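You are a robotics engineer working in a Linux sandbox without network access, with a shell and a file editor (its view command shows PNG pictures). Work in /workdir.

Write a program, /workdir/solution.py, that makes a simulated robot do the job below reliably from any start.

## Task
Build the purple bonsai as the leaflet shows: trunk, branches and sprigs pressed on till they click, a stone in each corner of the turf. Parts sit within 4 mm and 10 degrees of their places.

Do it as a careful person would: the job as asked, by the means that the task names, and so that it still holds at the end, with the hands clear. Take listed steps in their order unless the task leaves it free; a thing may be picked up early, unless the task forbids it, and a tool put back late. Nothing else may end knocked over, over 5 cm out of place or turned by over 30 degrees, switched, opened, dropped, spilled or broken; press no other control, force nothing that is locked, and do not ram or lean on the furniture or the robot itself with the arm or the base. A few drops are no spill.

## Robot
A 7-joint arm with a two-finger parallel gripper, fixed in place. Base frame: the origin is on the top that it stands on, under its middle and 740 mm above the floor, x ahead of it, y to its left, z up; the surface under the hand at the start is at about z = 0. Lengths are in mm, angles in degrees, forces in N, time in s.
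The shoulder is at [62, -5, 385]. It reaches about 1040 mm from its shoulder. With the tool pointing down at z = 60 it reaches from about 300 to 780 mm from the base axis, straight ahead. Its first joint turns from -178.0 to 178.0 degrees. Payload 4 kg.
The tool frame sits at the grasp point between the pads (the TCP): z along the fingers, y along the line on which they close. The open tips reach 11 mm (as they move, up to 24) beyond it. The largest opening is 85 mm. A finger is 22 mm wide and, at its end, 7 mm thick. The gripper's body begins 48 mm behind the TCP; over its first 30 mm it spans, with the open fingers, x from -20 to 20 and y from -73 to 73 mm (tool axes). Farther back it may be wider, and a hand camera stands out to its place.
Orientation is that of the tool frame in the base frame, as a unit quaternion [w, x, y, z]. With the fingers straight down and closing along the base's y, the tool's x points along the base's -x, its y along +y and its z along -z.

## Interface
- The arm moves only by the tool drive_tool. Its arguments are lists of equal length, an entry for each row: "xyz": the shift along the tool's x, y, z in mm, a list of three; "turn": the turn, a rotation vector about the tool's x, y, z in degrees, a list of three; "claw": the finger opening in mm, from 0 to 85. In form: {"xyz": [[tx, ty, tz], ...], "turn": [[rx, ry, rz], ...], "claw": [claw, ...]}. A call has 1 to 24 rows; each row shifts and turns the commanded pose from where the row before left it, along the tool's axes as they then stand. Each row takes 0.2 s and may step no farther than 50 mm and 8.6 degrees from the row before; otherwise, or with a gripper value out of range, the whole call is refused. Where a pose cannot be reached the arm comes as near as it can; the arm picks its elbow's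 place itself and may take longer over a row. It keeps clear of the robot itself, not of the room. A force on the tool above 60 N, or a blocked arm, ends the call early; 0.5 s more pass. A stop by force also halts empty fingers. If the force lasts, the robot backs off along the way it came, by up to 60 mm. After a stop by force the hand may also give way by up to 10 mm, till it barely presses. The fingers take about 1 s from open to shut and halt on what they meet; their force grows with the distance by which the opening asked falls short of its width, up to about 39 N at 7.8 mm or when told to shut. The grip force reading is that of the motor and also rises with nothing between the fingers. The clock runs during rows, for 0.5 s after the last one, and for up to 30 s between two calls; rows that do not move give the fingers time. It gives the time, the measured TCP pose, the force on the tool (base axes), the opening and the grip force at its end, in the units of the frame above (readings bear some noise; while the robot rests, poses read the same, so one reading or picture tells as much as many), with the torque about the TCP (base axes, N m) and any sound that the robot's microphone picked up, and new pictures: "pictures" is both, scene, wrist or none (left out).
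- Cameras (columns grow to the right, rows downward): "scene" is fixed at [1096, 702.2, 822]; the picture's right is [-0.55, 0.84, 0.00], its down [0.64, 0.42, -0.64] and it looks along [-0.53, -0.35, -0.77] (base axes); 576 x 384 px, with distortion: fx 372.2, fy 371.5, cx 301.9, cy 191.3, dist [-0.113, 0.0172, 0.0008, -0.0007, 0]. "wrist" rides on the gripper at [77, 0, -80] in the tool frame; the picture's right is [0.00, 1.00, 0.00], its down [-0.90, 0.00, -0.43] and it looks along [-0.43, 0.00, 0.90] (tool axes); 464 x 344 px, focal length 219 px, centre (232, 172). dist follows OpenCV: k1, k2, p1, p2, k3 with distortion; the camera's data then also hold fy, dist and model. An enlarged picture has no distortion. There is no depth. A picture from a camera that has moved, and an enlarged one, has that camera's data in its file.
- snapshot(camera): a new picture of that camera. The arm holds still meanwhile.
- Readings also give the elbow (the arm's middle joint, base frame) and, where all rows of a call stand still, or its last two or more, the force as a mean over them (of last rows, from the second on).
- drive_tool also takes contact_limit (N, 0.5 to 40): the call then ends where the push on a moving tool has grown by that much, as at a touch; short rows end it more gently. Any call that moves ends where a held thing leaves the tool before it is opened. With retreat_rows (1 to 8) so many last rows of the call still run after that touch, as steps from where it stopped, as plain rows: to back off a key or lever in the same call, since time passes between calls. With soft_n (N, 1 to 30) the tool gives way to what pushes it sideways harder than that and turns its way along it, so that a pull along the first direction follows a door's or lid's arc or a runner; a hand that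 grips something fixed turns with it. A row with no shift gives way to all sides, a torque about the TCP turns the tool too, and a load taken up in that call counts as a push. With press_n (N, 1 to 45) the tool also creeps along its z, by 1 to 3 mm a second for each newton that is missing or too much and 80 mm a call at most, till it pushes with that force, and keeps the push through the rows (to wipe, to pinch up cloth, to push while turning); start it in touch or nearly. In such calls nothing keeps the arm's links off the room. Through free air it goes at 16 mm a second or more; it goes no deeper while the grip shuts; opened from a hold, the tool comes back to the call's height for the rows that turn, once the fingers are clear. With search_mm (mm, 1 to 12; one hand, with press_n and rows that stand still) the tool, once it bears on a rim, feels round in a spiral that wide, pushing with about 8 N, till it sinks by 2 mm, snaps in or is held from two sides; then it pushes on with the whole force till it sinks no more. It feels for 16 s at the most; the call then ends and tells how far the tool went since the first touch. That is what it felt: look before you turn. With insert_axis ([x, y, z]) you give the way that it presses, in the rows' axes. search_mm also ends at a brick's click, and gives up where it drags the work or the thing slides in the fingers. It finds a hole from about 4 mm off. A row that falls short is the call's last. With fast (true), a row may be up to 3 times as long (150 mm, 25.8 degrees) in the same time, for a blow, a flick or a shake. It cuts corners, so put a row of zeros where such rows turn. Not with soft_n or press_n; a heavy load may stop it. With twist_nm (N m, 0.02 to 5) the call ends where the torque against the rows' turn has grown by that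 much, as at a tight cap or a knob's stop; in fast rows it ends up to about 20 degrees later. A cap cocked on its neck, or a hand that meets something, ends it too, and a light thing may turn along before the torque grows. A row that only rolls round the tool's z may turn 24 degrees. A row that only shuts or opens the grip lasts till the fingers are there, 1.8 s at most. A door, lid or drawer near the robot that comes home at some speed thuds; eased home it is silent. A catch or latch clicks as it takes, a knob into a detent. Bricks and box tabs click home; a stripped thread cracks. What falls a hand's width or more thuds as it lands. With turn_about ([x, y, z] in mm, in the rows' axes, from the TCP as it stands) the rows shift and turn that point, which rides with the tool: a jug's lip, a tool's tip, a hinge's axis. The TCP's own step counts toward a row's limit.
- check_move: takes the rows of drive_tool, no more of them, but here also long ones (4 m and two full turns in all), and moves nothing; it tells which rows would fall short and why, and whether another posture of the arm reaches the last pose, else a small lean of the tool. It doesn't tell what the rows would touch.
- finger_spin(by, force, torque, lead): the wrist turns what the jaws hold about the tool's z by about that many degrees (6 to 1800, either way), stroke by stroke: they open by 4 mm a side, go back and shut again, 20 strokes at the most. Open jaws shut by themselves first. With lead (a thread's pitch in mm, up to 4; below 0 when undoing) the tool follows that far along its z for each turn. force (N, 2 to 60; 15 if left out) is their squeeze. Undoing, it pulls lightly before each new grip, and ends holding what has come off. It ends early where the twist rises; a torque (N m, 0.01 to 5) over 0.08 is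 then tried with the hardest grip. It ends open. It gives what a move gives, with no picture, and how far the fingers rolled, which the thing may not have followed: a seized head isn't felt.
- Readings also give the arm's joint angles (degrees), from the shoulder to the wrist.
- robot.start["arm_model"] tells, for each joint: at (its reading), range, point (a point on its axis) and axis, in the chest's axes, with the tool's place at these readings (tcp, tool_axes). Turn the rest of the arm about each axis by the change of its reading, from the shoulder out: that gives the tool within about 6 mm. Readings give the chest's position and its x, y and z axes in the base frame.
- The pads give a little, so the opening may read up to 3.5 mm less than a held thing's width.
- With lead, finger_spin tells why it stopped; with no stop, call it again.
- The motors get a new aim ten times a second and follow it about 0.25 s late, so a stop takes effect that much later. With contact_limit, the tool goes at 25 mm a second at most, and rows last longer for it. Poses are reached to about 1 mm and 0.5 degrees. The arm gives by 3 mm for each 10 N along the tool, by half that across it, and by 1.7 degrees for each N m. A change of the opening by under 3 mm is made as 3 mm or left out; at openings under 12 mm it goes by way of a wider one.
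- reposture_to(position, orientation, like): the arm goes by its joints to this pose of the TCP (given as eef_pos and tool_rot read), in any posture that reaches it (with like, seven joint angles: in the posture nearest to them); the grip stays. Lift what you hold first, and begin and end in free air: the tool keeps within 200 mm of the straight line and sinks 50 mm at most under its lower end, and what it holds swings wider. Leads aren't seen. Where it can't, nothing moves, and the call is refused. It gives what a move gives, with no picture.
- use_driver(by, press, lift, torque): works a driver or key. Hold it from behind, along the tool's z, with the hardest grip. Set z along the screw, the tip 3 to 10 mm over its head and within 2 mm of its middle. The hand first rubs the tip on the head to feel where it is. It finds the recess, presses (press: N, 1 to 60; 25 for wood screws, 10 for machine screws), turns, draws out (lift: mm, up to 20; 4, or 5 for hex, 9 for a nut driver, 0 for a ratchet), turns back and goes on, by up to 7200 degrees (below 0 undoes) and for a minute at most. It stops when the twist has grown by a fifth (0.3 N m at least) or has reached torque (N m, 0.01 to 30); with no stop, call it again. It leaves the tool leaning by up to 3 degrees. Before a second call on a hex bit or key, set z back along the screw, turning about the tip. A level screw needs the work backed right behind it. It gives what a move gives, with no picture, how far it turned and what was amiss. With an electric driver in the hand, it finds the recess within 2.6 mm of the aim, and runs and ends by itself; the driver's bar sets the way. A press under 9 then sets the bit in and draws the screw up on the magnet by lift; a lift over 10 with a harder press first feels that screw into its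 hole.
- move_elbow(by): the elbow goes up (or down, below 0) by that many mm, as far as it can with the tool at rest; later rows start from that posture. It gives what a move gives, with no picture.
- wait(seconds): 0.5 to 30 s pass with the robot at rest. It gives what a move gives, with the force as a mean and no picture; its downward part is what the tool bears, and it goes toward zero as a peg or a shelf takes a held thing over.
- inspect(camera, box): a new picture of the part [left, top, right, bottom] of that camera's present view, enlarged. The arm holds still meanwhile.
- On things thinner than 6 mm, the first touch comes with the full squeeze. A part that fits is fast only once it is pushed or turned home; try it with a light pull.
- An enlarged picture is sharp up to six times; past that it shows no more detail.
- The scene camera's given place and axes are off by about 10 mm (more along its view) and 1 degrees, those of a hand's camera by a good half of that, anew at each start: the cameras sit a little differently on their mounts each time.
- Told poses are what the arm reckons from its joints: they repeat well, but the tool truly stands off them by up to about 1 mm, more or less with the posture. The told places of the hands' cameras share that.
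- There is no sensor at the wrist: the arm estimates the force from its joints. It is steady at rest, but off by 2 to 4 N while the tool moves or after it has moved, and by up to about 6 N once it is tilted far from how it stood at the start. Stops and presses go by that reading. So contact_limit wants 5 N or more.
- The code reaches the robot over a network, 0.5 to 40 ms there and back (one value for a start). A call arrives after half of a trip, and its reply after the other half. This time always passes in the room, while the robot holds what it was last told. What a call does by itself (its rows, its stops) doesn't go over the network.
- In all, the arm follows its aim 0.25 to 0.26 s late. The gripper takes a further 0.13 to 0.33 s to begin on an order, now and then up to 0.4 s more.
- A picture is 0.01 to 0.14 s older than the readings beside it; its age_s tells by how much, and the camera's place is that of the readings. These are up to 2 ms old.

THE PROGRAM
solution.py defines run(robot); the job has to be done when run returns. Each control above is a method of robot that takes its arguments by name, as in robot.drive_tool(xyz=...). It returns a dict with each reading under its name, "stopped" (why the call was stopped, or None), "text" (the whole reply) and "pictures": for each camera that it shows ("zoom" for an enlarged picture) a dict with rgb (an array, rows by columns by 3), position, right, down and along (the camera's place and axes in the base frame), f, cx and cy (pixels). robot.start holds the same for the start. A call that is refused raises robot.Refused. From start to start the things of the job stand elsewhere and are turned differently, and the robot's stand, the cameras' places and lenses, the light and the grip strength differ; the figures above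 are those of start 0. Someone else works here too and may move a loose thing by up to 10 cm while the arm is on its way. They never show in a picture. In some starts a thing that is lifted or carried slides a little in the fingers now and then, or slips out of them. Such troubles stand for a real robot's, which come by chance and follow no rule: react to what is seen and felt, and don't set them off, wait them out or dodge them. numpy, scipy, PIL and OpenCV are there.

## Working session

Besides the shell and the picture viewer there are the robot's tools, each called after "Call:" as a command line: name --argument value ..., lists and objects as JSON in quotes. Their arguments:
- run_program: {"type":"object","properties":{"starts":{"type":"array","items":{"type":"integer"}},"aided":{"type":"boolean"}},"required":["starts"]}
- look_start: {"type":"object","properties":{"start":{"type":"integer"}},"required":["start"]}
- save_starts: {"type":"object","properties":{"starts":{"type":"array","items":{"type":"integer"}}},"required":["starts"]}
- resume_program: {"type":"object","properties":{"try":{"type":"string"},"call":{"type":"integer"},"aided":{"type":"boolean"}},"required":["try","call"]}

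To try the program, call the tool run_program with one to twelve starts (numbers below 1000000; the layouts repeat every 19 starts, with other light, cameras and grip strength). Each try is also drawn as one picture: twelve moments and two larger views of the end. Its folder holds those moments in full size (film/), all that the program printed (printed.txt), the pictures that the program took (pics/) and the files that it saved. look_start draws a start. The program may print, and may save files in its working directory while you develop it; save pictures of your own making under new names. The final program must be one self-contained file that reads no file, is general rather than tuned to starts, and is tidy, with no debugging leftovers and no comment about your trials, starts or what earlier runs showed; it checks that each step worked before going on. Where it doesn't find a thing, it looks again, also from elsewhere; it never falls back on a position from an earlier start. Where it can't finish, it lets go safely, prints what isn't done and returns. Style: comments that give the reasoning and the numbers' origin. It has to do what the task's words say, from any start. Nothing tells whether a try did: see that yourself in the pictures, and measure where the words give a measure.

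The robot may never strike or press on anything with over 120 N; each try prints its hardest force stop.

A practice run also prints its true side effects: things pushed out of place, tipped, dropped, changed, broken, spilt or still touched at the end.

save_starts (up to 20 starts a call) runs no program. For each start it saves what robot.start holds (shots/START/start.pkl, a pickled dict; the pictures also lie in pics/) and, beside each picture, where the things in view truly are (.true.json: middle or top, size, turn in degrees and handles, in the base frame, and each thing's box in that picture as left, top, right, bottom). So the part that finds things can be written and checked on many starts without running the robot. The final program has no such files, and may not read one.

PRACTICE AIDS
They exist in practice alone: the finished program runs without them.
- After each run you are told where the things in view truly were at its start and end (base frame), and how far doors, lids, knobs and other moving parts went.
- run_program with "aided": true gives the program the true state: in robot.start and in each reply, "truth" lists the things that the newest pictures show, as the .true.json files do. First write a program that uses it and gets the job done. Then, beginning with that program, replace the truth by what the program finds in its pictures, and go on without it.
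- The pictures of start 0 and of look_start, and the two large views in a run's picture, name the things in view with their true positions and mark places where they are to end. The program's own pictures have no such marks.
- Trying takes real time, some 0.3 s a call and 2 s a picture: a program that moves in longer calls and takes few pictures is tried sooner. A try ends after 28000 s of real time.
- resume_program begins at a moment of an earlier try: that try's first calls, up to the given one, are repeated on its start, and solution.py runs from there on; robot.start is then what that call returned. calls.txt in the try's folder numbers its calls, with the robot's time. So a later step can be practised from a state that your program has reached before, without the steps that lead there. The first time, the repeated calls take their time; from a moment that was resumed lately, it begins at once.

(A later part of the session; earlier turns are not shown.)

```bash
cd /workdir && sed -n '1,/^def fit(/p' src/20_vision.py; sed -n '/^def fit_across/,$p' src/20_vision.py
```

```text
# ---------------------------------------------------------------- pictures and model fitting

# The hand camera's nominal place and axes (right, down, along) in the tool frame, from the robot's description.
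NOMINAL_MOUNT = pose([77, 0, -80], frame_zy([-0.4305, 0, 0.9026], [-0.9026, 0, -0.4305]))
MOUNT_PLAY = np.array([6, 6, 12, 0.7, 0.7, 0.7])  # its mounting error, from the same source
ARM_PLAY = np.array([0.3, 0.3, 0.3, 0.05, 0.05, 0.05])  # how far a told tool pose is off, from posture to posture
SCENE_DOUBT = np.array([15, 15, 15, 1, 1, 1])  # the scene camera's mounting error
SCENE_PLAY = np.array([1, 1, 1, 0.1, 0.1, 0.1])  # what is left of it after calibrating

# For each colour, the mix of red, green and blue that drops across its outline against wood, turf or black.
COLOUR_MIX = {
    "black": (-0.7, -0.3, 0), "white": (0, 0.2, 0.8), "grey": (0.5, 0, 0.5), "green": (-1.0, 1.3, -0.3),
    "red": (0.8, -1.0, 0.2), "yellow": (0.4, 0.6, -1.2), "blue": (-0.7, 0, 0.7),
    "stone": (0, 0, 0), "lilac": (0, 0, 0),  # told by their hue instead, as their shaded sides are darker than the table
    "hidden": (0, 0, 0),  # hides what is behind it, but its own outline is not trusted
    "leaves": (0, 0, 0),  # the same, but a stem in front of them is still made out
}
COLOURS = list(COLOUR_MIX)
WOOD = np.array([1, 0.85, 0.63])  # red : green : blue of the lit table, as a camera with no colour cast sees it


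def colour_gains(pixels):
    """The factors that take a camera's colour cast away, from pixels that mostly show wood."""
    pixels = pixels[pixels.max(1) < 250] + 5.0
    if len(pixels) < 50:
        return np.ones(3)
    lit = pixels[pixels.sum(1) >= np.median(pixels.sum(1))]
    gains = WOOD / np.median(lit / lit[:, :1], 0)
    return gains / gains.mean()


def balanced(rgb, gains):
    """A channel at its limit was really brighter still: white has to stay white."""
    out = rgb * np.float32(gains)
    return out + np.clip((rgb - np.float32(243)) / 10, 0, 1) * (out.max(-1, keepdims=True) - out)


def colour_masks(rgb):
    """How far each pixel is inside each colour class. Ratios of channels stand changes of light: the wood's
    shadows are browner than the wood, and white has about 1 : 0.97 : 0.9."""
    r, g, b = cv2.split(cv2.GaussianBlur(rgb, (0, 0), 0.6) + 5)
    bright = max(np.percentile(r[::4, ::4], 85), 150)
    warm = (b / r)[::4, ::4][(r > 0.6 * bright)[::4, ::4]]
    warm = warm[(warm > 0.45) & (warm < 0.76)]
    pale = 1.25 * np.clip(np.median(warm) if warm.size > 300 else 0.62, 0.57, 0.68)  # between wood and white, in this light
    # A stem has 1.45 : 1 : 1.3 in the light, but 1.35 to 1.8 : 1 : 0.97 in its crown's shade; leaves are deeper purple.
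    lilac = np.maximum((np.minimum(r, b) / g - 1.1) / 0.07, np.minimum.reduce([(b / g - 0.86) / 0.06, (r / g - 1.24) / 0.06, (2.1 - r / b) / 0.2]))
    return dict(
        white=np.minimum.reduce([(b / r - pale) / 0.04, (r / g - 0.87) / 0.04, (g / bright - 0.55) / 0.08]),
        black=np.minimum((0.55 - r / bright) / 0.08, (0.3 * r + 4 - np.abs(r - b)) / 5),
        wood=np.minimum.reduce([(pale - b / r) / 0.04, (1 - g / r) / 0.03, (g / r - 0.6) / 0.05, (r / bright - 0.4) / 0.08]),
        lilac=lilac,
        purple=(np.minimum(r, b) / g - 1.55) / 0.15,
        stem=np.minimum(lilac, (1.6 - (r + b) / 2 / g) / 0.07),
        pallor=b / r * np.clip(r / bright / 0.6, 0, 1),  # not a class: stones are paler than the table, boards less pale
        green=(g / np.maximum(r, b) - 1.07) / 0.07,
        red=np.minimum((r / np.maximum(g, b) - 1.85) / 0.2, (r - 60) / 15),
        yellow=np.minimum.reduce([(g / b - 2.1) / 0.25, (g / r - 0.68) / 0.04, (r - 70) / 15]),
        blue=np.minimum((b / r - 1.5) / 0.2, (g / r - 1.1) / 0.1))


class View:
    """A picture with its camera, the tool's pose at the time, and the body of the robot, which hides things in it.
    The scene camera has no mount on the hand."""

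    def __init__(self, picture, screen, tool, mount=None):
        self.raw, self.rgb = picture["rgb"], balanced(picture["rgb"], picture.get("gains", 1))
        self.size = np.array(self.rgb.shape[1::-1])
        self.focal = np.array([picture["f"], picture.get("fy", picture["f"])])
        self.centre = np.array([picture["cx"], picture["cy"]]) - 0.5  # told from the corner of the first pixel
        self.dist = np.array(picture.get("dist", [0] * 5), float)
        self.tool, self.screens, self.fixed = tool, [screen], mount is None
        self.pose = told_camera(picture) if self.fixed else tool @ mount
        self.play = SCENE_PLAY if self.fixed else ARM_PLAY
        self.masks = {}

    def behind(self, screens):
        """The same view with more things in it that only hide others."""
        view = copy(self)
        view.screens, view.masks = self.screens + screens, {}
        return view

    def mask(self, colour):
        """A picture that is 1 where the colour is, -1 where it is not, and 0 where the view is hidden."""
        if not self.masks:
            free = (paint(self, [])[0] < 0).astype(np.float32)
            self.masks = {name: np.clip(value, -1, 1) * free for name, value in colour_masks(self.rgb).items()}
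            self.masks["open"] = free
        return self.masks[colour]

    def probe(self, colour, points, leeway=0):
        """The colour's mask at these points; 0 outside the picture. With leeway, it falls off over so many mm."""
        pixels, depth = self.project(points)
        if not leeway:
            return sample(self.mask(colour), pixels, 0) * (depth > 5)
        if (colour, "distance") not in self.masks:
            self.masks[colour, "distance"] = cv2.distanceTransform((self.mask(colour) <= 0).astype(np.uint8), cv2.DIST_L2, 3)
        miss = sample(self.masks[colour, "distance"], pixels) * depth / self.focal[0]
        return np.maximum(1 - 2 * miss / leeway, -1) * self.probe("open", points)

    def blobs(self, colour, least=3):
        """Middles and areas of the patches of a colour, the largest first."""
        _, _, stats, middles = cv2.connectedComponentsWithStats((self.mask(colour) > 0).astype(np.uint8))
        order = 1 + np.argsort(-stats[1:, cv2.CC_STAT_AREA])
        order = order[stats[order, cv2.CC_STAT_AREA] >= least]
        return middles[order], stats[order, cv2.CC_STAT_AREA]

    def project(self, points):
        """Pixels and depths of points."""
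        local = (points - self.pose[:3, 3]) @ self.pose[:3, :3]
        depth = local[..., 2]
        flat = local[..., :2] / np.maximum(depth, 1.0)[..., None]
        if self.dist.any():
            r2 = np.minimum(np.sum(flat ** 2, -1, keepdims=True), 2.0)
            flat = flat * (1 + self.dist[0] * r2 + self.dist[1] * r2 ** 2)
        return flat * self.focal + self.centre, depth

    def rays(self, pixels):
        bent = (np.asarray(pixels, float) - self.centre) / self.focal
        flat = bent
        for _ in range(8 if self.dist.any() else 0):
            r2 = np.sum(flat ** 2, -1, keepdims=True)
            flat = bent / (1 + self.dist[0] * r2 + self.dist[1] * r2 ** 2)
        return unit(np.concatenate([flat, np.ones_like(flat[..., :1])], -1) @ self.pose[:3, :3].T)

    def on_level(self, pixels, z):
        """Where the rays of these pixels meet the level z."""
        rays = self.rays(pixels)
        return self.pose[:3, 3] + rays * ((z - self.pose[2, 3]) / np.minimum(rays[..., 2], -0.02))[..., None]

    def shows(self, points, border=2):
        pixels, depth = self.project(points)
        return (depth > 5) & np.all((pixels >= border) & (pixels <= self.size - 1 - border), -1)


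def told_camera(picture):
    axes = np.stack([picture["right"], picture["down"], picture["along"]], 1)
    return pose(picture["position"], Rotation.from_matrix(axes).as_matrix())


def sample(image, pixels, outside=None):
    """The image's values at pixel positions of any shape, interpolated."""
    flat = np.ascontiguousarray(np.clip(pixels, -1e4, 1e4), np.float32).reshape(-1, 2)
    width = 1024  # remap wants a two-dimensional map of moderate size
    grid = np.zeros((len(flat) // width + 1, width, 2), np.float32)
    grid.reshape(-1, 2)[:len(flat)] = flat
    mode = dict(borderMode=cv2.BORDER_REPLICATE) if outside is None else dict(borderValue=(outside,) * 4)
    values = cv2.remap(image, grid, None, cv2.INTER_LINEAR, **mode)
    return values.reshape((-1,) + image.shape[2:])[:len(flat)].reshape(pixels.shape[:-1] + image.shape[2:])


def ring(centre, radius, count=32):
    return np.asarray(centre, float) + radius * heading(np.arange(count) * 360.0 / count)


def drum(x, y, low, high, radius, top_radius=None, count=32):
    """The corners of an upright cylinder or cone."""
    return np.vstack([ring([x, y, low], radius, count), ring([x, y, high], top_radius or radius, count)])


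def block(xs, ys, zs):
    return np.array([[x, y, z] for x in xs for y in ys for z in zs], float)


class Shape:
    """What a thing looks like: convex solids (colour, corners) and black limbs, chains of balls (x, y, z, radius)."""

    def __init__(self, solids, limbs=()):
        self.solids = [(COLOURS.index(colour), np.asarray(corners, float)) for colour, corners in solids]
        self.limbs = [np.asarray(limb, float) for limb in limbs]

    def pieces(self, eye):
        """Convex pieces (colour, corners) that have the thing's outline as seen from this point of its frame."""
        out = list(self.solids)
        circle = ring([0, 0, 0], 1.0, 16)
        for limb in self.limbs:
            facing = frame_zy(limb[:, :3] - eye, unit([0.31, 0.83, 0.47]))
            discs = limb[:, None, :3] + limb[:, 3, None, None] * (circle @ np.swapaxes(facing, 1, 2))
            out += [(COLOURS.index("black"), discs[k:k + 2].reshape(-1, 3)) for k in range(len(limb) - 1)]
        return out


class Body:
    """A shape at a pose: in the base frame or, if held, in the tool frame. A fit may move it by about `play`
    (three shifts, three turns, one standard deviation, along its frame's parent axes); None keeps it still."""

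    def __init__(self, shape, at, play=None, held=False, pivot=(0, 0, 0)):
        self.shape, self.pose, self.held, self.pivot = shape, at, held, np.array(pivot, float)
        self.play = None if play is None else np.array(play, float)
        self.focus = np.inf  # only the outline within this distance of the pivot counts
        self.match, self.seen, self.seen_in = 0.0, 0, []

    def placed(self, view):
        return view.tool @ self.pose if self.held else self.pose


def screen_of(solids, at=np.eye(4), held=False):
    return Body(Shape([("hidden", corners) for corners in solids]), at, held=held)


def paint(view, bodies):
    """Paints the pieces of the bodies and the view's screens from far to near. Returns the picture of piece numbers (-1: none) and the pieces
    as (body number, piece number, colour, corners, pixels, outline's corner numbers)."""
    pieces = []
    for number, body in enumerate(bodies + view.screens):
        T = body.placed(view)
        for index, (colour, corners) in enumerate(body.shape.pieces(apply(inv(T), view.pose[:3, 3]))):
            colour = colour if number < len(bodies) else COLOURS.index("hidden")
            corners = apply(T, corners)
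            pixels, depth = view.project(corners)
            if depth.min() > 5 and (pixels.max(0) > 0).all() and (pixels.min(0) < view.size).all():
                hull = cv2.convexHull(pixels.astype(np.float32), returnPoints=False)[:, 0]
                pieces.append((norm(corners - view.pose[:3, 3]).max(), (number, index, colour, corners, pixels, hull)))
    pieces = [piece for _, piece in sorted(pieces, key=lambda p: -p[0])]
    label = np.full(view.size[::-1], -1, np.int32)
    for k, (_, _, _, _, pixels, hull) in enumerate(pieces):
        cv2.fillConvexPoly(label, np.round(np.clip(pixels[hull], -3e4, 3e4) * 16).astype(np.int32), k, shift=4)
    return label, pieces


def outline(view, bodies, spacing=4.0):
    """Points along the visible outlines, a few pixels apart, as a dict of arrays; None if there are none."""
    label, pieces = paint(view, bodies)
    rows = []
    for k, (number, index, colour, corners, pixels, hull) in enumerate(pieces):
        if COLOURS[colour] in ("hidden", "leaves") or len(hull) < 3:
            continue
        after = np.roll(hull, -1)
        side = pixels[after] - pixels[hull]
        length = norm(side)
        ends = np.cumsum(length)
        along = np.arange((k * 0.618 % 1) * spacing, ends[-1], spacing)
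        edge = np.searchsorted(ends, along)
        share = 1 - (ends[edge] - along) / np.maximum(length[edge], 1e-9)
        rows.append(np.column_stack([
            corners[hull[edge]] + share[:, None] * (corners[after[edge]] - corners[hull[edge]]),
            unit(side[edge, ::-1] * [1, -1]), np.tile([number, index, colour], (len(edge), 1)),
            hull[edge], after[edge], share]))
    if not rows:
        return None
    rows = np.vstack(rows)
    rows = rows[view.shows(rows[:, :3], 5)]
    pixels, normal, colour = view.project(rows[:, :3])[0], rows[:, 3:5], rows[:, 7]
    colour_of = np.array([p[2] for p in pieces] + [-1])

    def colour_at(offset):
        u, v = np.round(pixels + offset * normal).astype(int).T
        return colour_of[label[v, u]]

    # Only edges count that have the piece's colour on their inside and another one outside.
    outside, hidden = colour_at(1.6), COLOURS.index("hidden")
    keep = (colour_at(-1.2) == colour) & (outside != hidden) & (outside != colour) & (colour_at(3.5) != colour)
    keep &= (outside != COLOURS.index("leaves")) | (colour == COLOURS.index("lilac"))
    if not keep.any():
        return None
    rows, mixes = rows[keep], np.array(list(COLOUR_MIX.values()))
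    return dict(point=rows[:, :3], normal=rows[:, 3:5], body=rows[:, 5].astype(int), piece=rows[:, 6].astype(int),
                stone=rows[:, 7] == COLOURS.index("stone"), lilac=rows[:, 7] == COLOURS.index("lilac"),
                mix=mixes[rows[:, 7].astype(int)] - mixes[outside[keep]], corners=rows[:, 8:10].astype(int), share=rows[:, 10])


def stem_colour(view, pixels, outward, distances):
    """The stem's mask at these distances beyond some edge pixels; outward is 1 mm across the edge."""
    return np.array([sample(view.mask("stem"), pixels + distance * outward, 0) for distance in distances])


def stem_step(view, pixels, outward):
    """From -2 to 2, how well these pixels part stem colour from the rest."""
    return np.mean(stem_colour(view, pixels, outward, (-0.5, -1.2, -2.5)) - stem_colour(view, pixels, outward, (0.5, 1.2, 2.5)), 0)


def measure_outline(view, bodies, reach):
    """The outline's points, each with how far outside it (pixels, within reach mm) the picture has its edge,
    how clear that edge is (0 to 1) and how that distance changes as the point moves (pixels per mm)."""
    o = outline(view, bodies)
    if o is None:
        return None
    pixels, depth = view.project(o["point"])
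    o["scale"] = view.focal[0] / depth
    step = np.maximum(reach * o["scale"] / 10, 0.4)
    ticks = np.arange(-12, 13)
    spots = pixels[:, None] + (step[:, None] * ticks)[..., None] * o["normal"][:, None]
    line = sample(view.rgb, spots)

    def fall(profile):
        return np.pad(profile[:, :-4] + profile[:, 1:-3] - profile[:, 3:-1] - profile[:, 4:], ((0, 0), (2, 2)), "edge") / 2

    drop = fall(np.einsum("nkc,nc->nk", line, o["mix"]))
    r, g, b = (line[o["stone"]] + 5).transpose(2, 0, 1)
    drop[o["stone"]] = 250 * fall(b / np.maximum(r, g)) + 0.3 * np.abs(fall(g))
    if o["lilac"].any():
        # Leaves have edges of hue all over, but only a stem has its own colour on the inside. Before a wall of that
        # same colour, it shows by its brightness.
        r, g, b = (line[o["lilac"]] + 8).transpose(2, 0, 1)
        hue, light = 200 * np.abs(fall((r + b) / 2 / g)), np.abs(fall(g))
        edges = view, spots[o["lilac"]], (o["scale"][:, None] * o["normal"])[o["lilac"], None]
        drop[o["lilac"]] = ((hue + np.minimum(0.4 * light, 3 * hue)) * np.clip(stem_step(*edges), 0, 1)
                            + 1.5 * light * (stem_colour(*edges, (1.5, 4, 7, 10, 14)).min(0) > 0))
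    best = np.clip(np.argmax(drop * np.exp(-0.5 * (ticks / 9) ** 2), 1), 3, 21)
    left, middle, right = (drop[np.arange(len(best)), best + k] for k in (-1, 0, 1))
    fine = np.clip(0.5 * (right - left) / np.maximum(2 * middle - left - right, 1e-3), -1, 1)
    o["offset"] = (ticks[best] + fine) * step
    o["clear"] = np.clip((middle / np.minimum(step / 0.7, 1) - 8) / 30, 0, 1)  # grain makes drops of up to 8 levels
    slope = np.sum(o["normal"] * (pixels - view.centre) / view.focal, 1)
    o["pull"] = o["scale"][:, None] * (np.column_stack([o["normal"], -slope]) @ view.pose[:3, :3].T)
    return o


def twist_rows(o, rows, about, axes=np.eye(3)):
    """How the offsets of these rows change with a shift (mm) and a turn (degrees) about a point, along given axes."""
    pull = o["pull"][rows]
    return np.hstack([pull @ axes, np.radians(np.cross(o["point"][rows] - about, pull)) @ axes])


def fit(bodies, views, reaches=(3, 2, 1.2, 0.8, 0.6), mount=None):
def fit_across(bodies, view, reaches):
    """One view tells little about how far away things are, so they keep their distance from its camera."""

    def sights():
        return [apply(body.placed(view), body.pivot * (not body.held)) - view.pose[:3, 3] for body in bodies]

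    before = sights()
    fit(bodies, [view], reaches)
    for body, old, new in zip(bodies, before, sights()):
        back = (norm(old) - norm(new)) * unit(new)
        body.pose = shifted(body.pose, back @ view.tool[:3, :3] if body.held else back)
```

```bash
cd /workdir && cat build.sh && cat prep.py && wc -l src/*.py && cat src/00_head.py && cat src/05_dev.py
```

```text
#!/bin/bash
# ./build.sh [extra files]: all of src/ (plus extras) -> solution.py ; FINAL=1 strips the DEV lines
cd /workdir; cat src/*.py "$@" > solution.py
if [ -n "$FINAL" ]; then sed -i '/# DEV$/d' solution.py; fi
python3 -m py_compile solution.py && wc -l solution.py
#!/usr/bin/env python3
# prep.py [run state [stop]] : builds solution.py (optionally to resume) and tells the call number
import sys,glob,pickle,os
a=sys.argv[1:]; main=os.environ.get('MAIN','')
path=None; stop=int(a[2]) if len(a)>2 else 99
if a and a[0]!='-':
    R=glob.glob(f'/workdir/runs/{a[0]}*')[0]; path=f'{R}/{a[1]}.pkl'; t=pickle.load(open(path,'rb'))['t']
    calls=[l.split() for l in open(R+'/calls.txt') if l[0].isdigit()]
    n=max(int(c[0]) for c in calls if float(c[1])<=t+0.45); print(os.path.basename(R),'call',n,'t',t,calls[n-1:n+1])
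open('/workdir/exp/cfg.py','w').write(f'RESUME={path!r}; STOP={stop}; PATIENCE={os.environ.get("PAT",3)}; SKIP={os.environ.get("SKIP","()")}\ndef HOOK(job, steps):\n    '+os.environ.get('HOOK','pass')+'\n')
os.system('cd /workdir && ./build.sh exp/cfg.py exp/state.py '+main)
   102 src/00_head.py
    25 src/05_dev.py
    93 src/10_kin.py
   392 src/20_vision.py
    68 src/30_hand.py
    52 src/39_limbs.py
   274 src/40_parts.py
   212 src/50_plan.py
   164 src/60_arm.py
   104 src/70_find.py
   291 src/72_find_parts.py
   291 src/80_bench.py
   372 src/85_hold.py
   316 src/90_job.py
  2756 total
from contextlib import suppress
from copy import copy
from functools import cached_property, lru_cache

import cv2
import numpy as np
from scipy import ndimage
from scipy.optimize import least_squares
from scipy.sparse.csgraph import dijkstra
from scipy.spatial import ConvexHull, cKDTree
from scipy.spatial.distance import cdist
from scipy.spatial.transform import Rotation

# ---------------------------------------------------------------- geometry
# Poses are 4 x 4 matrices, lengths mm, angles degrees unless said otherwise.

EX, EY, UP = np.eye(3)


def unit(v):
    v = np.asarray(v, float)
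    return v / np.maximum(np.linalg.norm(v, axis=-1, keepdims=True), 1e-12)


def norm(v):
    return np.linalg.norm(v, axis=-1)


def rot(vector):
    """Rotation matrix of a rotation vector in degrees."""
    return Rotation.from_rotvec(np.radians(vector)).as_matrix()


def rotvec(matrix):
    return np.degrees(Rotation.from_matrix(matrix).as_rotvec())


def pose(place=(0, 0, 0), axes=np.eye(3)):
    place, axes = np.asarray(place, float), np.asarray(axes, float)
    out = np.zeros(np.broadcast_shapes(place.shape[:-1], axes.shape[:-2]) + (4, 4))
    out[..., :3, :3], out[..., :3, 3], out[..., 3, 3] = axes, place, 1
    return out


def inv(T):
    back = np.swapaxes(T[..., :3, :3], -1, -2)
    return pose(-(back @ T[..., :3, 3:])[..., 0], back)


def apply(T, points):
    """Points (n x 3, or one) carried by a pose or by a stack of poses."""
    points = np.asarray(points, float)
    if points.ndim == 1:
        return T[..., :3, :3] @ points + T[..., :3, 3]
    return points @ np.swapaxes(T[..., :3, :3], -1, -2) + T[..., None, :3, 3]


def shifted(T, by):
    return pose(T[..., :3, 3] + by, T[..., :3, :3])


def nudged(T, six, about=None):
    """T shifted by six[:3] and turned by six[3:] (base axes) about a point, by default its origin."""
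    about = T[:3, 3] if about is None else about
    turn = rot(six[3:6])
    return pose(turn @ (T[:3, 3] - about) + about + six[:3], turn @ T[:3, :3])


def frame_zy(z, y):
    """Axes with this z, and y as near to the given one as can be."""
    z = unit(z)
    x = unit(np.cross(y, z))
    return np.stack([x, np.cross(z, x), np.broadcast_to(z, x.shape)], -1)


def heading(azimuth, elevation=0.0):
    a, e = np.broadcast_arrays(np.radians(azimuth), np.radians(elevation))
    return np.stack([np.cos(a) * np.cos(e), np.sin(a) * np.cos(e), np.sin(e)], -1)


def azimuth_of(v):
    return np.degrees(np.arctan2(v[..., 1], v[..., 0]))


def wrap(angle):
    return (angle + 180.0) % 360.0 - 180.0


def angle_between(a, b):
    return np.degrees(np.arccos(np.clip(np.sum(unit(a) * unit(b), -1), -1, 1)))


def gap(A, B):
    """Distance and angle between two poses."""
    return norm(A[:3, 3] - B[:3, 3]), norm(rotvec(A[:3, :3].T @ B[:3, :3]))


def between(A, B, share):
    turn = rotvec(A[:3, :3].T @ B[:3, :3])
    return pose(A[:3, 3] + share * (B[:3, 3] - A[:3, 3]), A[:3, :3] @ rot(share * turn))


import pickle, time, sys, traceback  # DEV
np.set_printoptions(precision=1, suppress=True, linewidth=200)  # DEV
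DEV = dict(file=None, views=[], tag="", robot=None, t0=time.time())  # DEV
def log(*a):  # DEV
    if DEV["robot"] is None: return  # DEV
    if DEV["file"] is None: DEV["file"] = open("log.txt", "w")  # DEV
    print("%4d" % (time.time() - DEV["t0"]), *a, file=DEV["file"], flush=True)  # DEV
def brief(r):  # DEV
    known = ("t:", "eef_pos", "tool_rot", "ft_force", "mean force", "moment", "grip", "joint angles", "elbow", "chest")  # DEV
    extra = " | ".join(l for l in r["text"].splitlines() if not l.startswith(known))  # DEV
    return "t%.0f %s F%s w%.1f %s" % (r["t"], r["eef_pos"], r["ft_force"], r["grip_width"], extra[:330])  # DEV
def keep(view, picture, arm):  # DEV
    view.number = len(DEV["views"]) + 1  # DEV
    DEV["views"].append(dict({k: v for k, v in picture.items() if k != "rgb"}, tool=None if view.fixed else view.tool, pose=view.pose, opening=arm.opening, q=arm.joints, arm_tool=arm.tool, tag=DEV["tag"], sum=int(picture["rgb"].sum())))  # DEV
    log("picture", view.number, DEV["tag"], "f%d" % picture["f"])  # DEV
def save(name, thing):  # DEV
    pickle.dump(thing, open(name + ".pkl", "wb"))  # DEV
def note_truth(part, tool=np.eye(4)):  # DEV
    things = DEV.get("truth") or []  # DEV
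    things = things["things"] if isinstance(things, dict) else things  # DEV
    T = tool @ part.pose  # DEV
    centre = {"sprig": (0, 0, 30), "stone": (0, 0, 10), "trunk": (1, 17, 89), "long branch": (48, -1, 37), "short branch": (39.5, 0, 36), "forked branch": (34, 0, 37)}[part.kind.name]  # DEV
    mine = apply(T, centre)  # DEV
    near = [t for t in things if part.kind.name in t["name"]]  # DEV
    if near: t = min(near, key=lambda t: norm(t["centre"] - mine)); log("   truth", t["centre"], t["yaw"], t["tilt"], "err", mine - t["centre"], "az %.0f tilt %.0f" % (azimuth_of(T[:3, 0]), angle_between(T[:3, 2], UP)))  # DEV
```

```bash
cd /workdir && cat src/90_job.py
```

```text
# ---------------------------------------------------------------- building

FAULTS = (Trouble, ValueError, IndexError)  # the latter two come from fits that find nothing to go by
PATIENCE = 30  # how many mishaps are put right before the job is given up


class Guess:
    """The odds of where a held part's home truly is, from where the cameras put it. They err most along the hand
    camera's line of sight. Touches narrow it down: a peg slides in from 1 mm off, from 2.5 mm off it still gets
    2.2 mm deep into the socket's mouth, and from 7.5 mm off a pin misses a stem altogether."""

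    AXIS = np.arange(-11, 11.1, 0.5)
    HOMES = block(AXIS, AXIS, AXIS).reshape(-1, len(AXIS), 3)  # places x heights

    def __init__(self, depth, sight, along, across):
        self.flat = depth + 0.8  # the height over home at which the part's flat end is felt to bear on the peg
        spread = along ** 2 * np.outer(sight, sight) + np.diag([across, across, 1.2]) ** 2
        self.odds = (1 + np.sum(self.HOMES @ np.linalg.inv(spread) * self.HOMES, -1) / 6) ** -4.5

    def best(self):
        """The place that is most worth trying."""
        off = cdist(self.HOMES[:, 0], self.HOMES[:, 0])
        k = np.argmax((np.exp(-off ** 2) + 0.1 * (off < 2.5) - 0.3 * (off > 7.5)) @ self.odds.sum(1))
        return np.average(self.HOMES[k], 0, self.odds[off[k] < 1.5].sum(0))

    def stuck_at(self, place):
        off = norm(self.HOMES[..., :2] - place[:2])
        height = self.HOMES[..., 2] + self.flat - 2.2 * np.exp(-(off / 2.6) ** 8)
        self.odds *= (np.exp(-0.5 * ((place[2] - height) / 0.5) ** 2) * (off < 8.3) + 0.03) * (1 - 0.85 * np.exp(-off ** 4))

    def missed_at(self, place):
        self.odds *= (norm(self.HOMES[..., :2] - place[:2]) > 6.8) + 0.01


class Job(Handler):
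    mishaps = 0

    def line_up(self, step, place):
        """Brings the held part 8 mm over its peg and measures both: the hand camera sees finely across its line of
        sight, the scene camera makes up for the rest. Returns the tool pose at which the part is home,
        and a guess at its error."""
        arm, held, height = self.arm, self.held, step.depth + 8
        arm.glide(shifted(self.planter.pose @ place @ inv(held.pose), height * UP), 8)
        DEV["tag"] = "lineup"  # DEV
        radius = {SPRIG: 30, STONE: 70}.get(step.kind, 60)
        views = [arm.look(apply(self.planter.pose @ place, [0, 0, height]), radius, camera) for camera in ("wrist", "scene")]
        before = held.pose  # DEV
        save("lineup%d" % views[0].number, dict(held=held.pose, pivot=held.pivot, planter=self.planter.pose, place=place, step=step.name, built=[(s.name, s.measured) for s in self.built], opening=arm.opening, truth=DEV.get("truth")))  # DEV
        target, doubt = self.measure_mates(place, views, radius)
        log("line up: held", (held.pose - before)[:3, 3], rotvec(held.pose[:3, :3] @ before[:3, :3].T), "match %.2f" % held.match, held.seen_in, "target", ((target.pose - self.planter.pose) @ place)[:3, 3], "match %.2f" % target.match, target.seen_in, "doubt", doubt, "pic", views[0].number); note_truth(held, arm.tool)  # DEV
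        sight = unit(arm.tool[:3, :3] @ (held.pose - arm.mount)[:3, 3])
        return (target.pose if target.match > 0.3 else self.planter.pose) @ place @ inv(held.pose), Guess(step.depth, sight, *doubt)

    def measure_mates(self, place, views, radius):
        """Fits the held part and the tree: first as a whole, then only round the place, as each joint has some play.
        Returns the tree, and how far the two may be off along and across the hand camera's line of sight."""
        held, (wrist, scene) = self.held, views
        target = self.assembly((2, 2, 0.7, 0.2, 0.2, 0.7), place[:3, 3])

        def register(play, focus, reaches):
            """Lays the scene camera's picture on the tree as the hand camera has it. Returns whether they agree."""
            view, tree = scene.behind([held]), Body(target.shape, target.pose, pivot=target.pivot)
            view.play, tree.focus = play * SCENE_PLAY, focus
            fit([tree], [view], reaches)
            scene.pose, scene.play = view.fitted, SCENE_PLAY / 2
            log("   registered %.2f" % tree.match, tree.seen); DEV.setdefault("reg", []).append((tree.match, tree.seen))  # DEV
            return tree.match > 0.3 or tree.seen < 100

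        fit_across([target], wrist.behind([held]), (5, 3, 2, 1.2))
        self.planter_in_doubt = not register(2, np.inf, (6, 4, 2.5, 1.5, 1))
        target.play, target.focus, held.play = 0.6 * target.play, radius, hold_play(held.kind)
        if held.kind is not SPRIG:
            fit([held, target], views, (6, 5, 4, 3, 2, 1.2, 0.8, 0.6))
            return target, (3, 1.5)
        fit_across([held, target], wrist, (6, 5, 4, 3, 2, 1.2, 0.8, 0.6))
        register(1, 40, (3, 2, 1.2, 0.8, 0.6))
        shift = None if self.planter_in_doubt else find_stem(scene, held, wrist.pose[:3, 3])
        if shift is not None:
            target.pose = shifted(target.pose, -shift)
        return target, (3.5 if shift is None else 1.5, 0.6 if target.match > 0.3 and min(*held.seen_in, *target.seen_in) > 18 else 1.5)

    def touch_down(self, step, at):
        """Lowers the held part till it meets something, and sees whether a light push takes it on. Returns the tool's
        pose at the touch."""
        arm = self.arm
        arm.aim = arm.tool
        arm.glide(shifted(at, (step.depth + 3.5) * UP), 3)
        heights = np.r_[step.depth + np.arange(2, -4, -1), np.arange(step.depth - 5, -6, -2)]
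        arm.drive([shifted(at, height * UP) for height in heights], contact_limit=6)
        touch = arm.tool
        log("touch at", (arm.tool - at)[:3, 3])  # DEV
        for force in (7, 11):  # it may only have met the socket's chamfer; while it sinks, it is on its way
            if (arm.tool - at)[2, 3] > step.depth / 3 and arm.opening > 2.5 and (force == 7 or (touch - arm.tool)[2, 3] > 1.2):
                arm.push(force)
                log("pushed to", (arm.tool - at)[:3, 3])  # DEV
        return touch

    def enter(self, step, home, guess, wary):
        """Gets the held part onto its peg and, if the grip allows, presses it home. Returns whether it may be let go.
        While it bears on the peg's end, it is lifted and tried a little aside: rubbing would drag the planter or tip
        the part. A sprig that is all the way down and stands a full push with no click is on the twig beside its pin."""
        arm, clicks, sprig = self.arm, self.arm.clicks, step.kind is SPRIG
        for _ in range(10):
            aside = guess.best()
            log("aimed", aside)  # DEV
            at = shifted(home, aside)
            touch = self.touch_down(step, at)
            if arm.clicks == clicks and not self.holding():
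                raise Trouble(f"the {step.kind.name} has slipped out of the fingers")
            height, slid = (arm.tool - at)[2, 3], False
            on = arm.clicks > clicks or -4 < height < 0.55 * step.depth and (not sprig or norm(aside[:2]) < 2 or self.sits(step))
            if on and (sprig or off_axis(inv(self.held.pose)) < 16.5):  # as by the trunk's stem; from farther out a press would tilt it
                slid = arm.press((9, 13, 17, 22, 28), clicks, min(arm.tool[2, 3] - 3.5, at[2, 3] - 2.5))
            step.fast = arm.clicks > clicks
            if step.fast or on and (not sprig or slid or height > 1.5):
                return step.fast or not (sprig and wary) and self.sits(step)
            (guess.stuck_at if height > 0.55 * step.depth else guess.missed_at)((touch - home)[:3, 3])
            arm.line(shifted(arm.aim, max(step.depth + 5 - height, 5) * UP), 4)
        return False

    def sits(self, step):
        """Whether the held part, which has not clicked, is on its peg. The hand sinks just as far if a branch tips in
        the fingers, or if a sprig slides down beside its pin and leaves the green bare."""
        DEV["tag"] = "sits"  # DEV
        arm, held, seat = self.arm, self.held, self.planter.pose @ step.seat
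        if step.kind is SPRIG:
            pin = apply(seat, np.outer((5, 7, 9), UP))
            shown = [arm.look(pin[1], 30, camera).probe("green", pin, 2.5).mean() for camera in ("wrist", "scene")]
            log("pin shows", shown)  # DEV
            return max(shown) < 0.2
        found = find_in_hand(held, arm.look(apply(arm.tool, held.middle), held.kind.reach + 12), arm.opening)
        log("sits", found, "%.1f %.1f" % gap(arm.tool @ held.pose, seat))  # DEV
        return not found or np.all(np.less(gap(arm.tool @ held.pose, seat), (step.depth - 3, 12)))

    def approach(self, step, costs):
        """Carries the held part over its place, and returns which of the step's ways it is to be left in."""
        self.watch_planter()
        for _ in range(2):  # a part that has slid in the fingers on the way wants another pose of the hand
            before = self.held.pose
            way = self.bring(self.planter.pose @ step.seat @ step.ways, costs, step.kind is SPRIG)
            self.measure_held(rough=step.kind is SPRIG)  # it was seen after the pick, and touch can make up for a little
            if np.all(np.less(gap(before, self.held.pose), (4, 6))):
                break
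        return step.ways[way]

    def put(self, step):
        """Leaves the held part in its place. If a sprig will not go on, the hand comes from another side, where the
        cameras err otherwise."""
        arm, costs = self.arm, 2 * step.ways[:, 2, 3]
        for tries in range(3):
            way = self.approach(step, costs)
            home, guess = self.line_up(step, step.seat @ way)
            if step.kind is STONE:
                arm.aim = arm.tool
                arm.line(shifted(home, -0.8 * UP), 2, contact_limit=10)  # let go in the air, it spins
                log("stone left at", (arm.tool - home)[:3, 3], way[2, 3])  # DEV
                break
            if self.enter(step, home, guess, wary=tries == 0):
                break
            arm.line(shifted(arm.aim, (home[2, 3] + LIFT - arm.aim[2, 3]) * UP), 4)
            self.measure_held(rough=step.kind is SPRIG)
            costs = costs + 5 * short_of(angle_between(step.ways[:, :3, 0], way[:3, 0]), 60)
        else:
            raise Trouble(f"the {step.name} does not go on")
        self.let_go(upward=step.kind is SPRIG)
        self.built.append(step)

    def press_from_above(self, step):
        """The pads slide on a smooth part from about 20 N on. Fingertips that stand on it need no friction."""
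        arm, presses, clicks = self.arm, step.kind.presses, self.arm.clicks
        width, obstacles = presses["width"][0], self.obstacles()
        opening = width + 8 * (width > 0)
        tools = shifted(self.planter.pose @ step.seat @ presses["tool"], 5 * UP)
        cost, q = rate_grips(self.kin, obstacles, tools, np.full(len(tools), opening), 0, arm.joints, 0)
        cost += presses["cost"]
        log("presses", np.sort(cost)[:4], np.argmin(cost))  # DEV
        arm.grip(opening)
        k = self.travel(q, way_back(tools), cost, obstacles)
        if k is None:
            raise Trouble(f"the {step.name} cannot be reached from above")
        arm.glide(tools[k] @ pose([0, 0, -15]), 12)
        arm.line(tools[k], 3, contact_limit=10)
        if width:  # shut any sooner or any farther, the fingers would ride up on a limb and tilt it
            arm.grip(width + 3)
            arm.push(8)
            arm.grip(width - 1 if width > 12 else 0)
        arm.press((8, 14, 20, 27, 35, 45), clicks, arm.tool[2, 3] - 12)
        step.fast = arm.clicks > clicks
        arm.grip(opening)
        arm.line(way_back(arm.aim), 18)

    def check(self, step, limits=(3, 5)):
        """Measures a part against the planter: a stone to see that it is in its place, a trunk or a branch because
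        its turn matters for the parts that go on it. What is not there counts as loose again. Of the 4 mm and
        10 degrees that are allowed, the limits keep some for the error of measuring."""
        DEV["tag"] = "after"  # DEV
        kind, views = step.kind, []
        middle = apply(self.planter.pose @ step.seat, kind.middle)
        for count in range(4):
            self.vantage(middle, 250, views, (88, 70, 55) if kind is not SPRIG else (55, 42, 30), steep=kind is STONE and not views)
            views.append(self.arm.look(middle, kind.reach + 55))
            if count:
                part = Part(kind, self.planter.pose @ step.seat, (3, 3, 0.3, 0.5, 0.5, 8) if kind is STONE else (0.6, 0.6, 0.6, 0.7, 0.7, 2))
                self.built.remove(step)
                part.pivot, base = np.zeros(3), self.assembly((2, 2, 0.3, 0.05, 0.05, 1))
                self.built.append(step)
                fit([part, base], views, (6, 4, 3, 2, 1.2, 0.8, 0.6))
                seen = inv(base.pose) @ part.pose
                log("check", (seen - step.seat)[:3, 3], rotvec(seen[:3, :3] @ step.seat[:3, :3].T), "match %.2f %.2f" % (part.match, base.match), "base", (base.pose - self.planter.pose)[:3, 3]); note_truth(part)  # DEV
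                if base.match < 0.3:
                    self.follow_planter(views)
                elif part.match > 0.35:
                    break
        if part.match > 0.2 and np.all(np.less(gap(seen, step.seat), limits if kind is STONE else (3.2, 6.5))):
            step.measured = step.seat if kind is STONE else seen
            if kind in BLACK_KINDS and base.match > 0.45:
                self.planter.pose = base.pose
                self.tune_scene()
        elif kind is STONE or not step.fast:
            self.built.remove(step)
            self.loose.append(part)
            raise Trouble(f"the {step.name} is not in its place")

    def review(self):
        """Looks over the whole tree: a falling part may have moved a stone, or the hand may have brushed a sprig off."""
        DEV["tag"] = "review"  # DEV
        views = self.look_round(apply(self.planter.pose, [0, 0, 200]), 330, 170, 3, (55, 42, 30))
        self.follow_planter(views)
        for step, part in list(zip(self.built, self.tree())):
            if step.kind is SPRIG:
                log("review", step.name, "%.2f" % presence(part, views))  # DEV
            if step.kind is STONE or step.kind is SPRIG and presence(part, views) < 0.3:
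                self.attempt(self.check, step, (3.8, 8.5), tries=1)

    def fit_on(self, step):
        """Does what is left to do of a step."""
        if step not in self.built:
            if self.stock_in_doubt or len(self.loose) + len(self.built) < min(self.counted, PART_COUNT):
                self.survey()
            self.fetch(step)
            dump(self, "held%d" % len(self.built))  # DEV
            self.put(step)
        if not step.fast:
            dump(self, "set%d" % len(self.built))  # DEV
            self.press_from_above(step)
        if step.kind is not SPRIG or not step.fast:
            self.check(step)
        if not step.fast:
            raise Trouble(f"the {step.name} does not click")

    def attempt(self, action, *arguments, tries=6):
        """Tries an action till it works, putting right what goes wrong in between."""
        for _ in range(tries):
            try:
                self.recover()
                return action(*arguments)
            except FAULTS as trouble:
                log("TROUBLE", trouble); isinstance(trouble, Trouble) or log(traceback.format_exc())  # DEV
                self.surveyed and dump(self, "trouble%d" % self.mishaps)  # DEV
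                self.mishaps += 1
                if self.mishaps >= PATIENCE:
                    raise

    def left(self, steps):
        return [step for step in steps if not (step in self.built and step.fast)]

    def build(self, steps):
        """A step that will not work is tried again in the next round, when the table is clearer."""
        if RESUME: self.attempt = lambda *a, f=self.attempt, **k: delattr(self, "attempt")  # DEV
        self.attempt(lambda: self.survey(self.calibrate()), tries=3)
        if not self.counted:
            raise Trouble("the parts are not to be found")
        dump(self, "bench")  # DEV
        for _ in range(3):
            for step in self.left(steps):
                if steps.index(step) > STOP: return  # DEV
                if steps.index(step) in SKIP: continue  # DEV
                if step.mate is None or not self.left([step.mate]):
                    log("=====", step.name)  # DEV
                    self.attempt(self.fit_on, step)
                    dump(self, "done%d" % steps.index(step))  # DEV
            self.attempt(self.review, tries=2)
            if SKIP: return  # DEV
            if not self.left(steps):
                return

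    def leave(self):
        """Empties the hand and takes it well away from the tree."""
        try:
            if self.holding():
                self.lay_down()
            self.held = None
            self.vantage(apply(self.planter.pose, [0, 0, 150]), 400)
        except FAULTS:
            if self.holding():  # set it down right here
                self.arm.line(shifted(self.arm.aim, -self.arm.aim[2, 3] * UP), contact_limit=5)
                self.let_go()


def run(robot):
    DEV["robot"] = robot; DEV["start"] = robot.start  # DEV
    if RESUME: robot = Resumed(robot)  # DEV
    steps, job = leaflet_steps(), Job(robot)
    if RESUME: job = load(robot.real, RESUME, steps)  # DEV
    HOOK(job, steps)  # DEV
    try:
        job.build(steps)
    except FAULTS as trouble:
        print("Stopped:", trouble)
    except Exception as e: print(repr(e)); log(traceback.format_exc())  # DEV
    save("views", DEV["views"])  # DEV
    if job.surveyed:
        job.leave()
    left = [step.name for step in job.left(steps)]
    print(len(left), "left,", job.mishaps, "mishaps"); return  # DEV
    print("Not done: " + ", ".join(left) if left else "The bonsai is built.")
```

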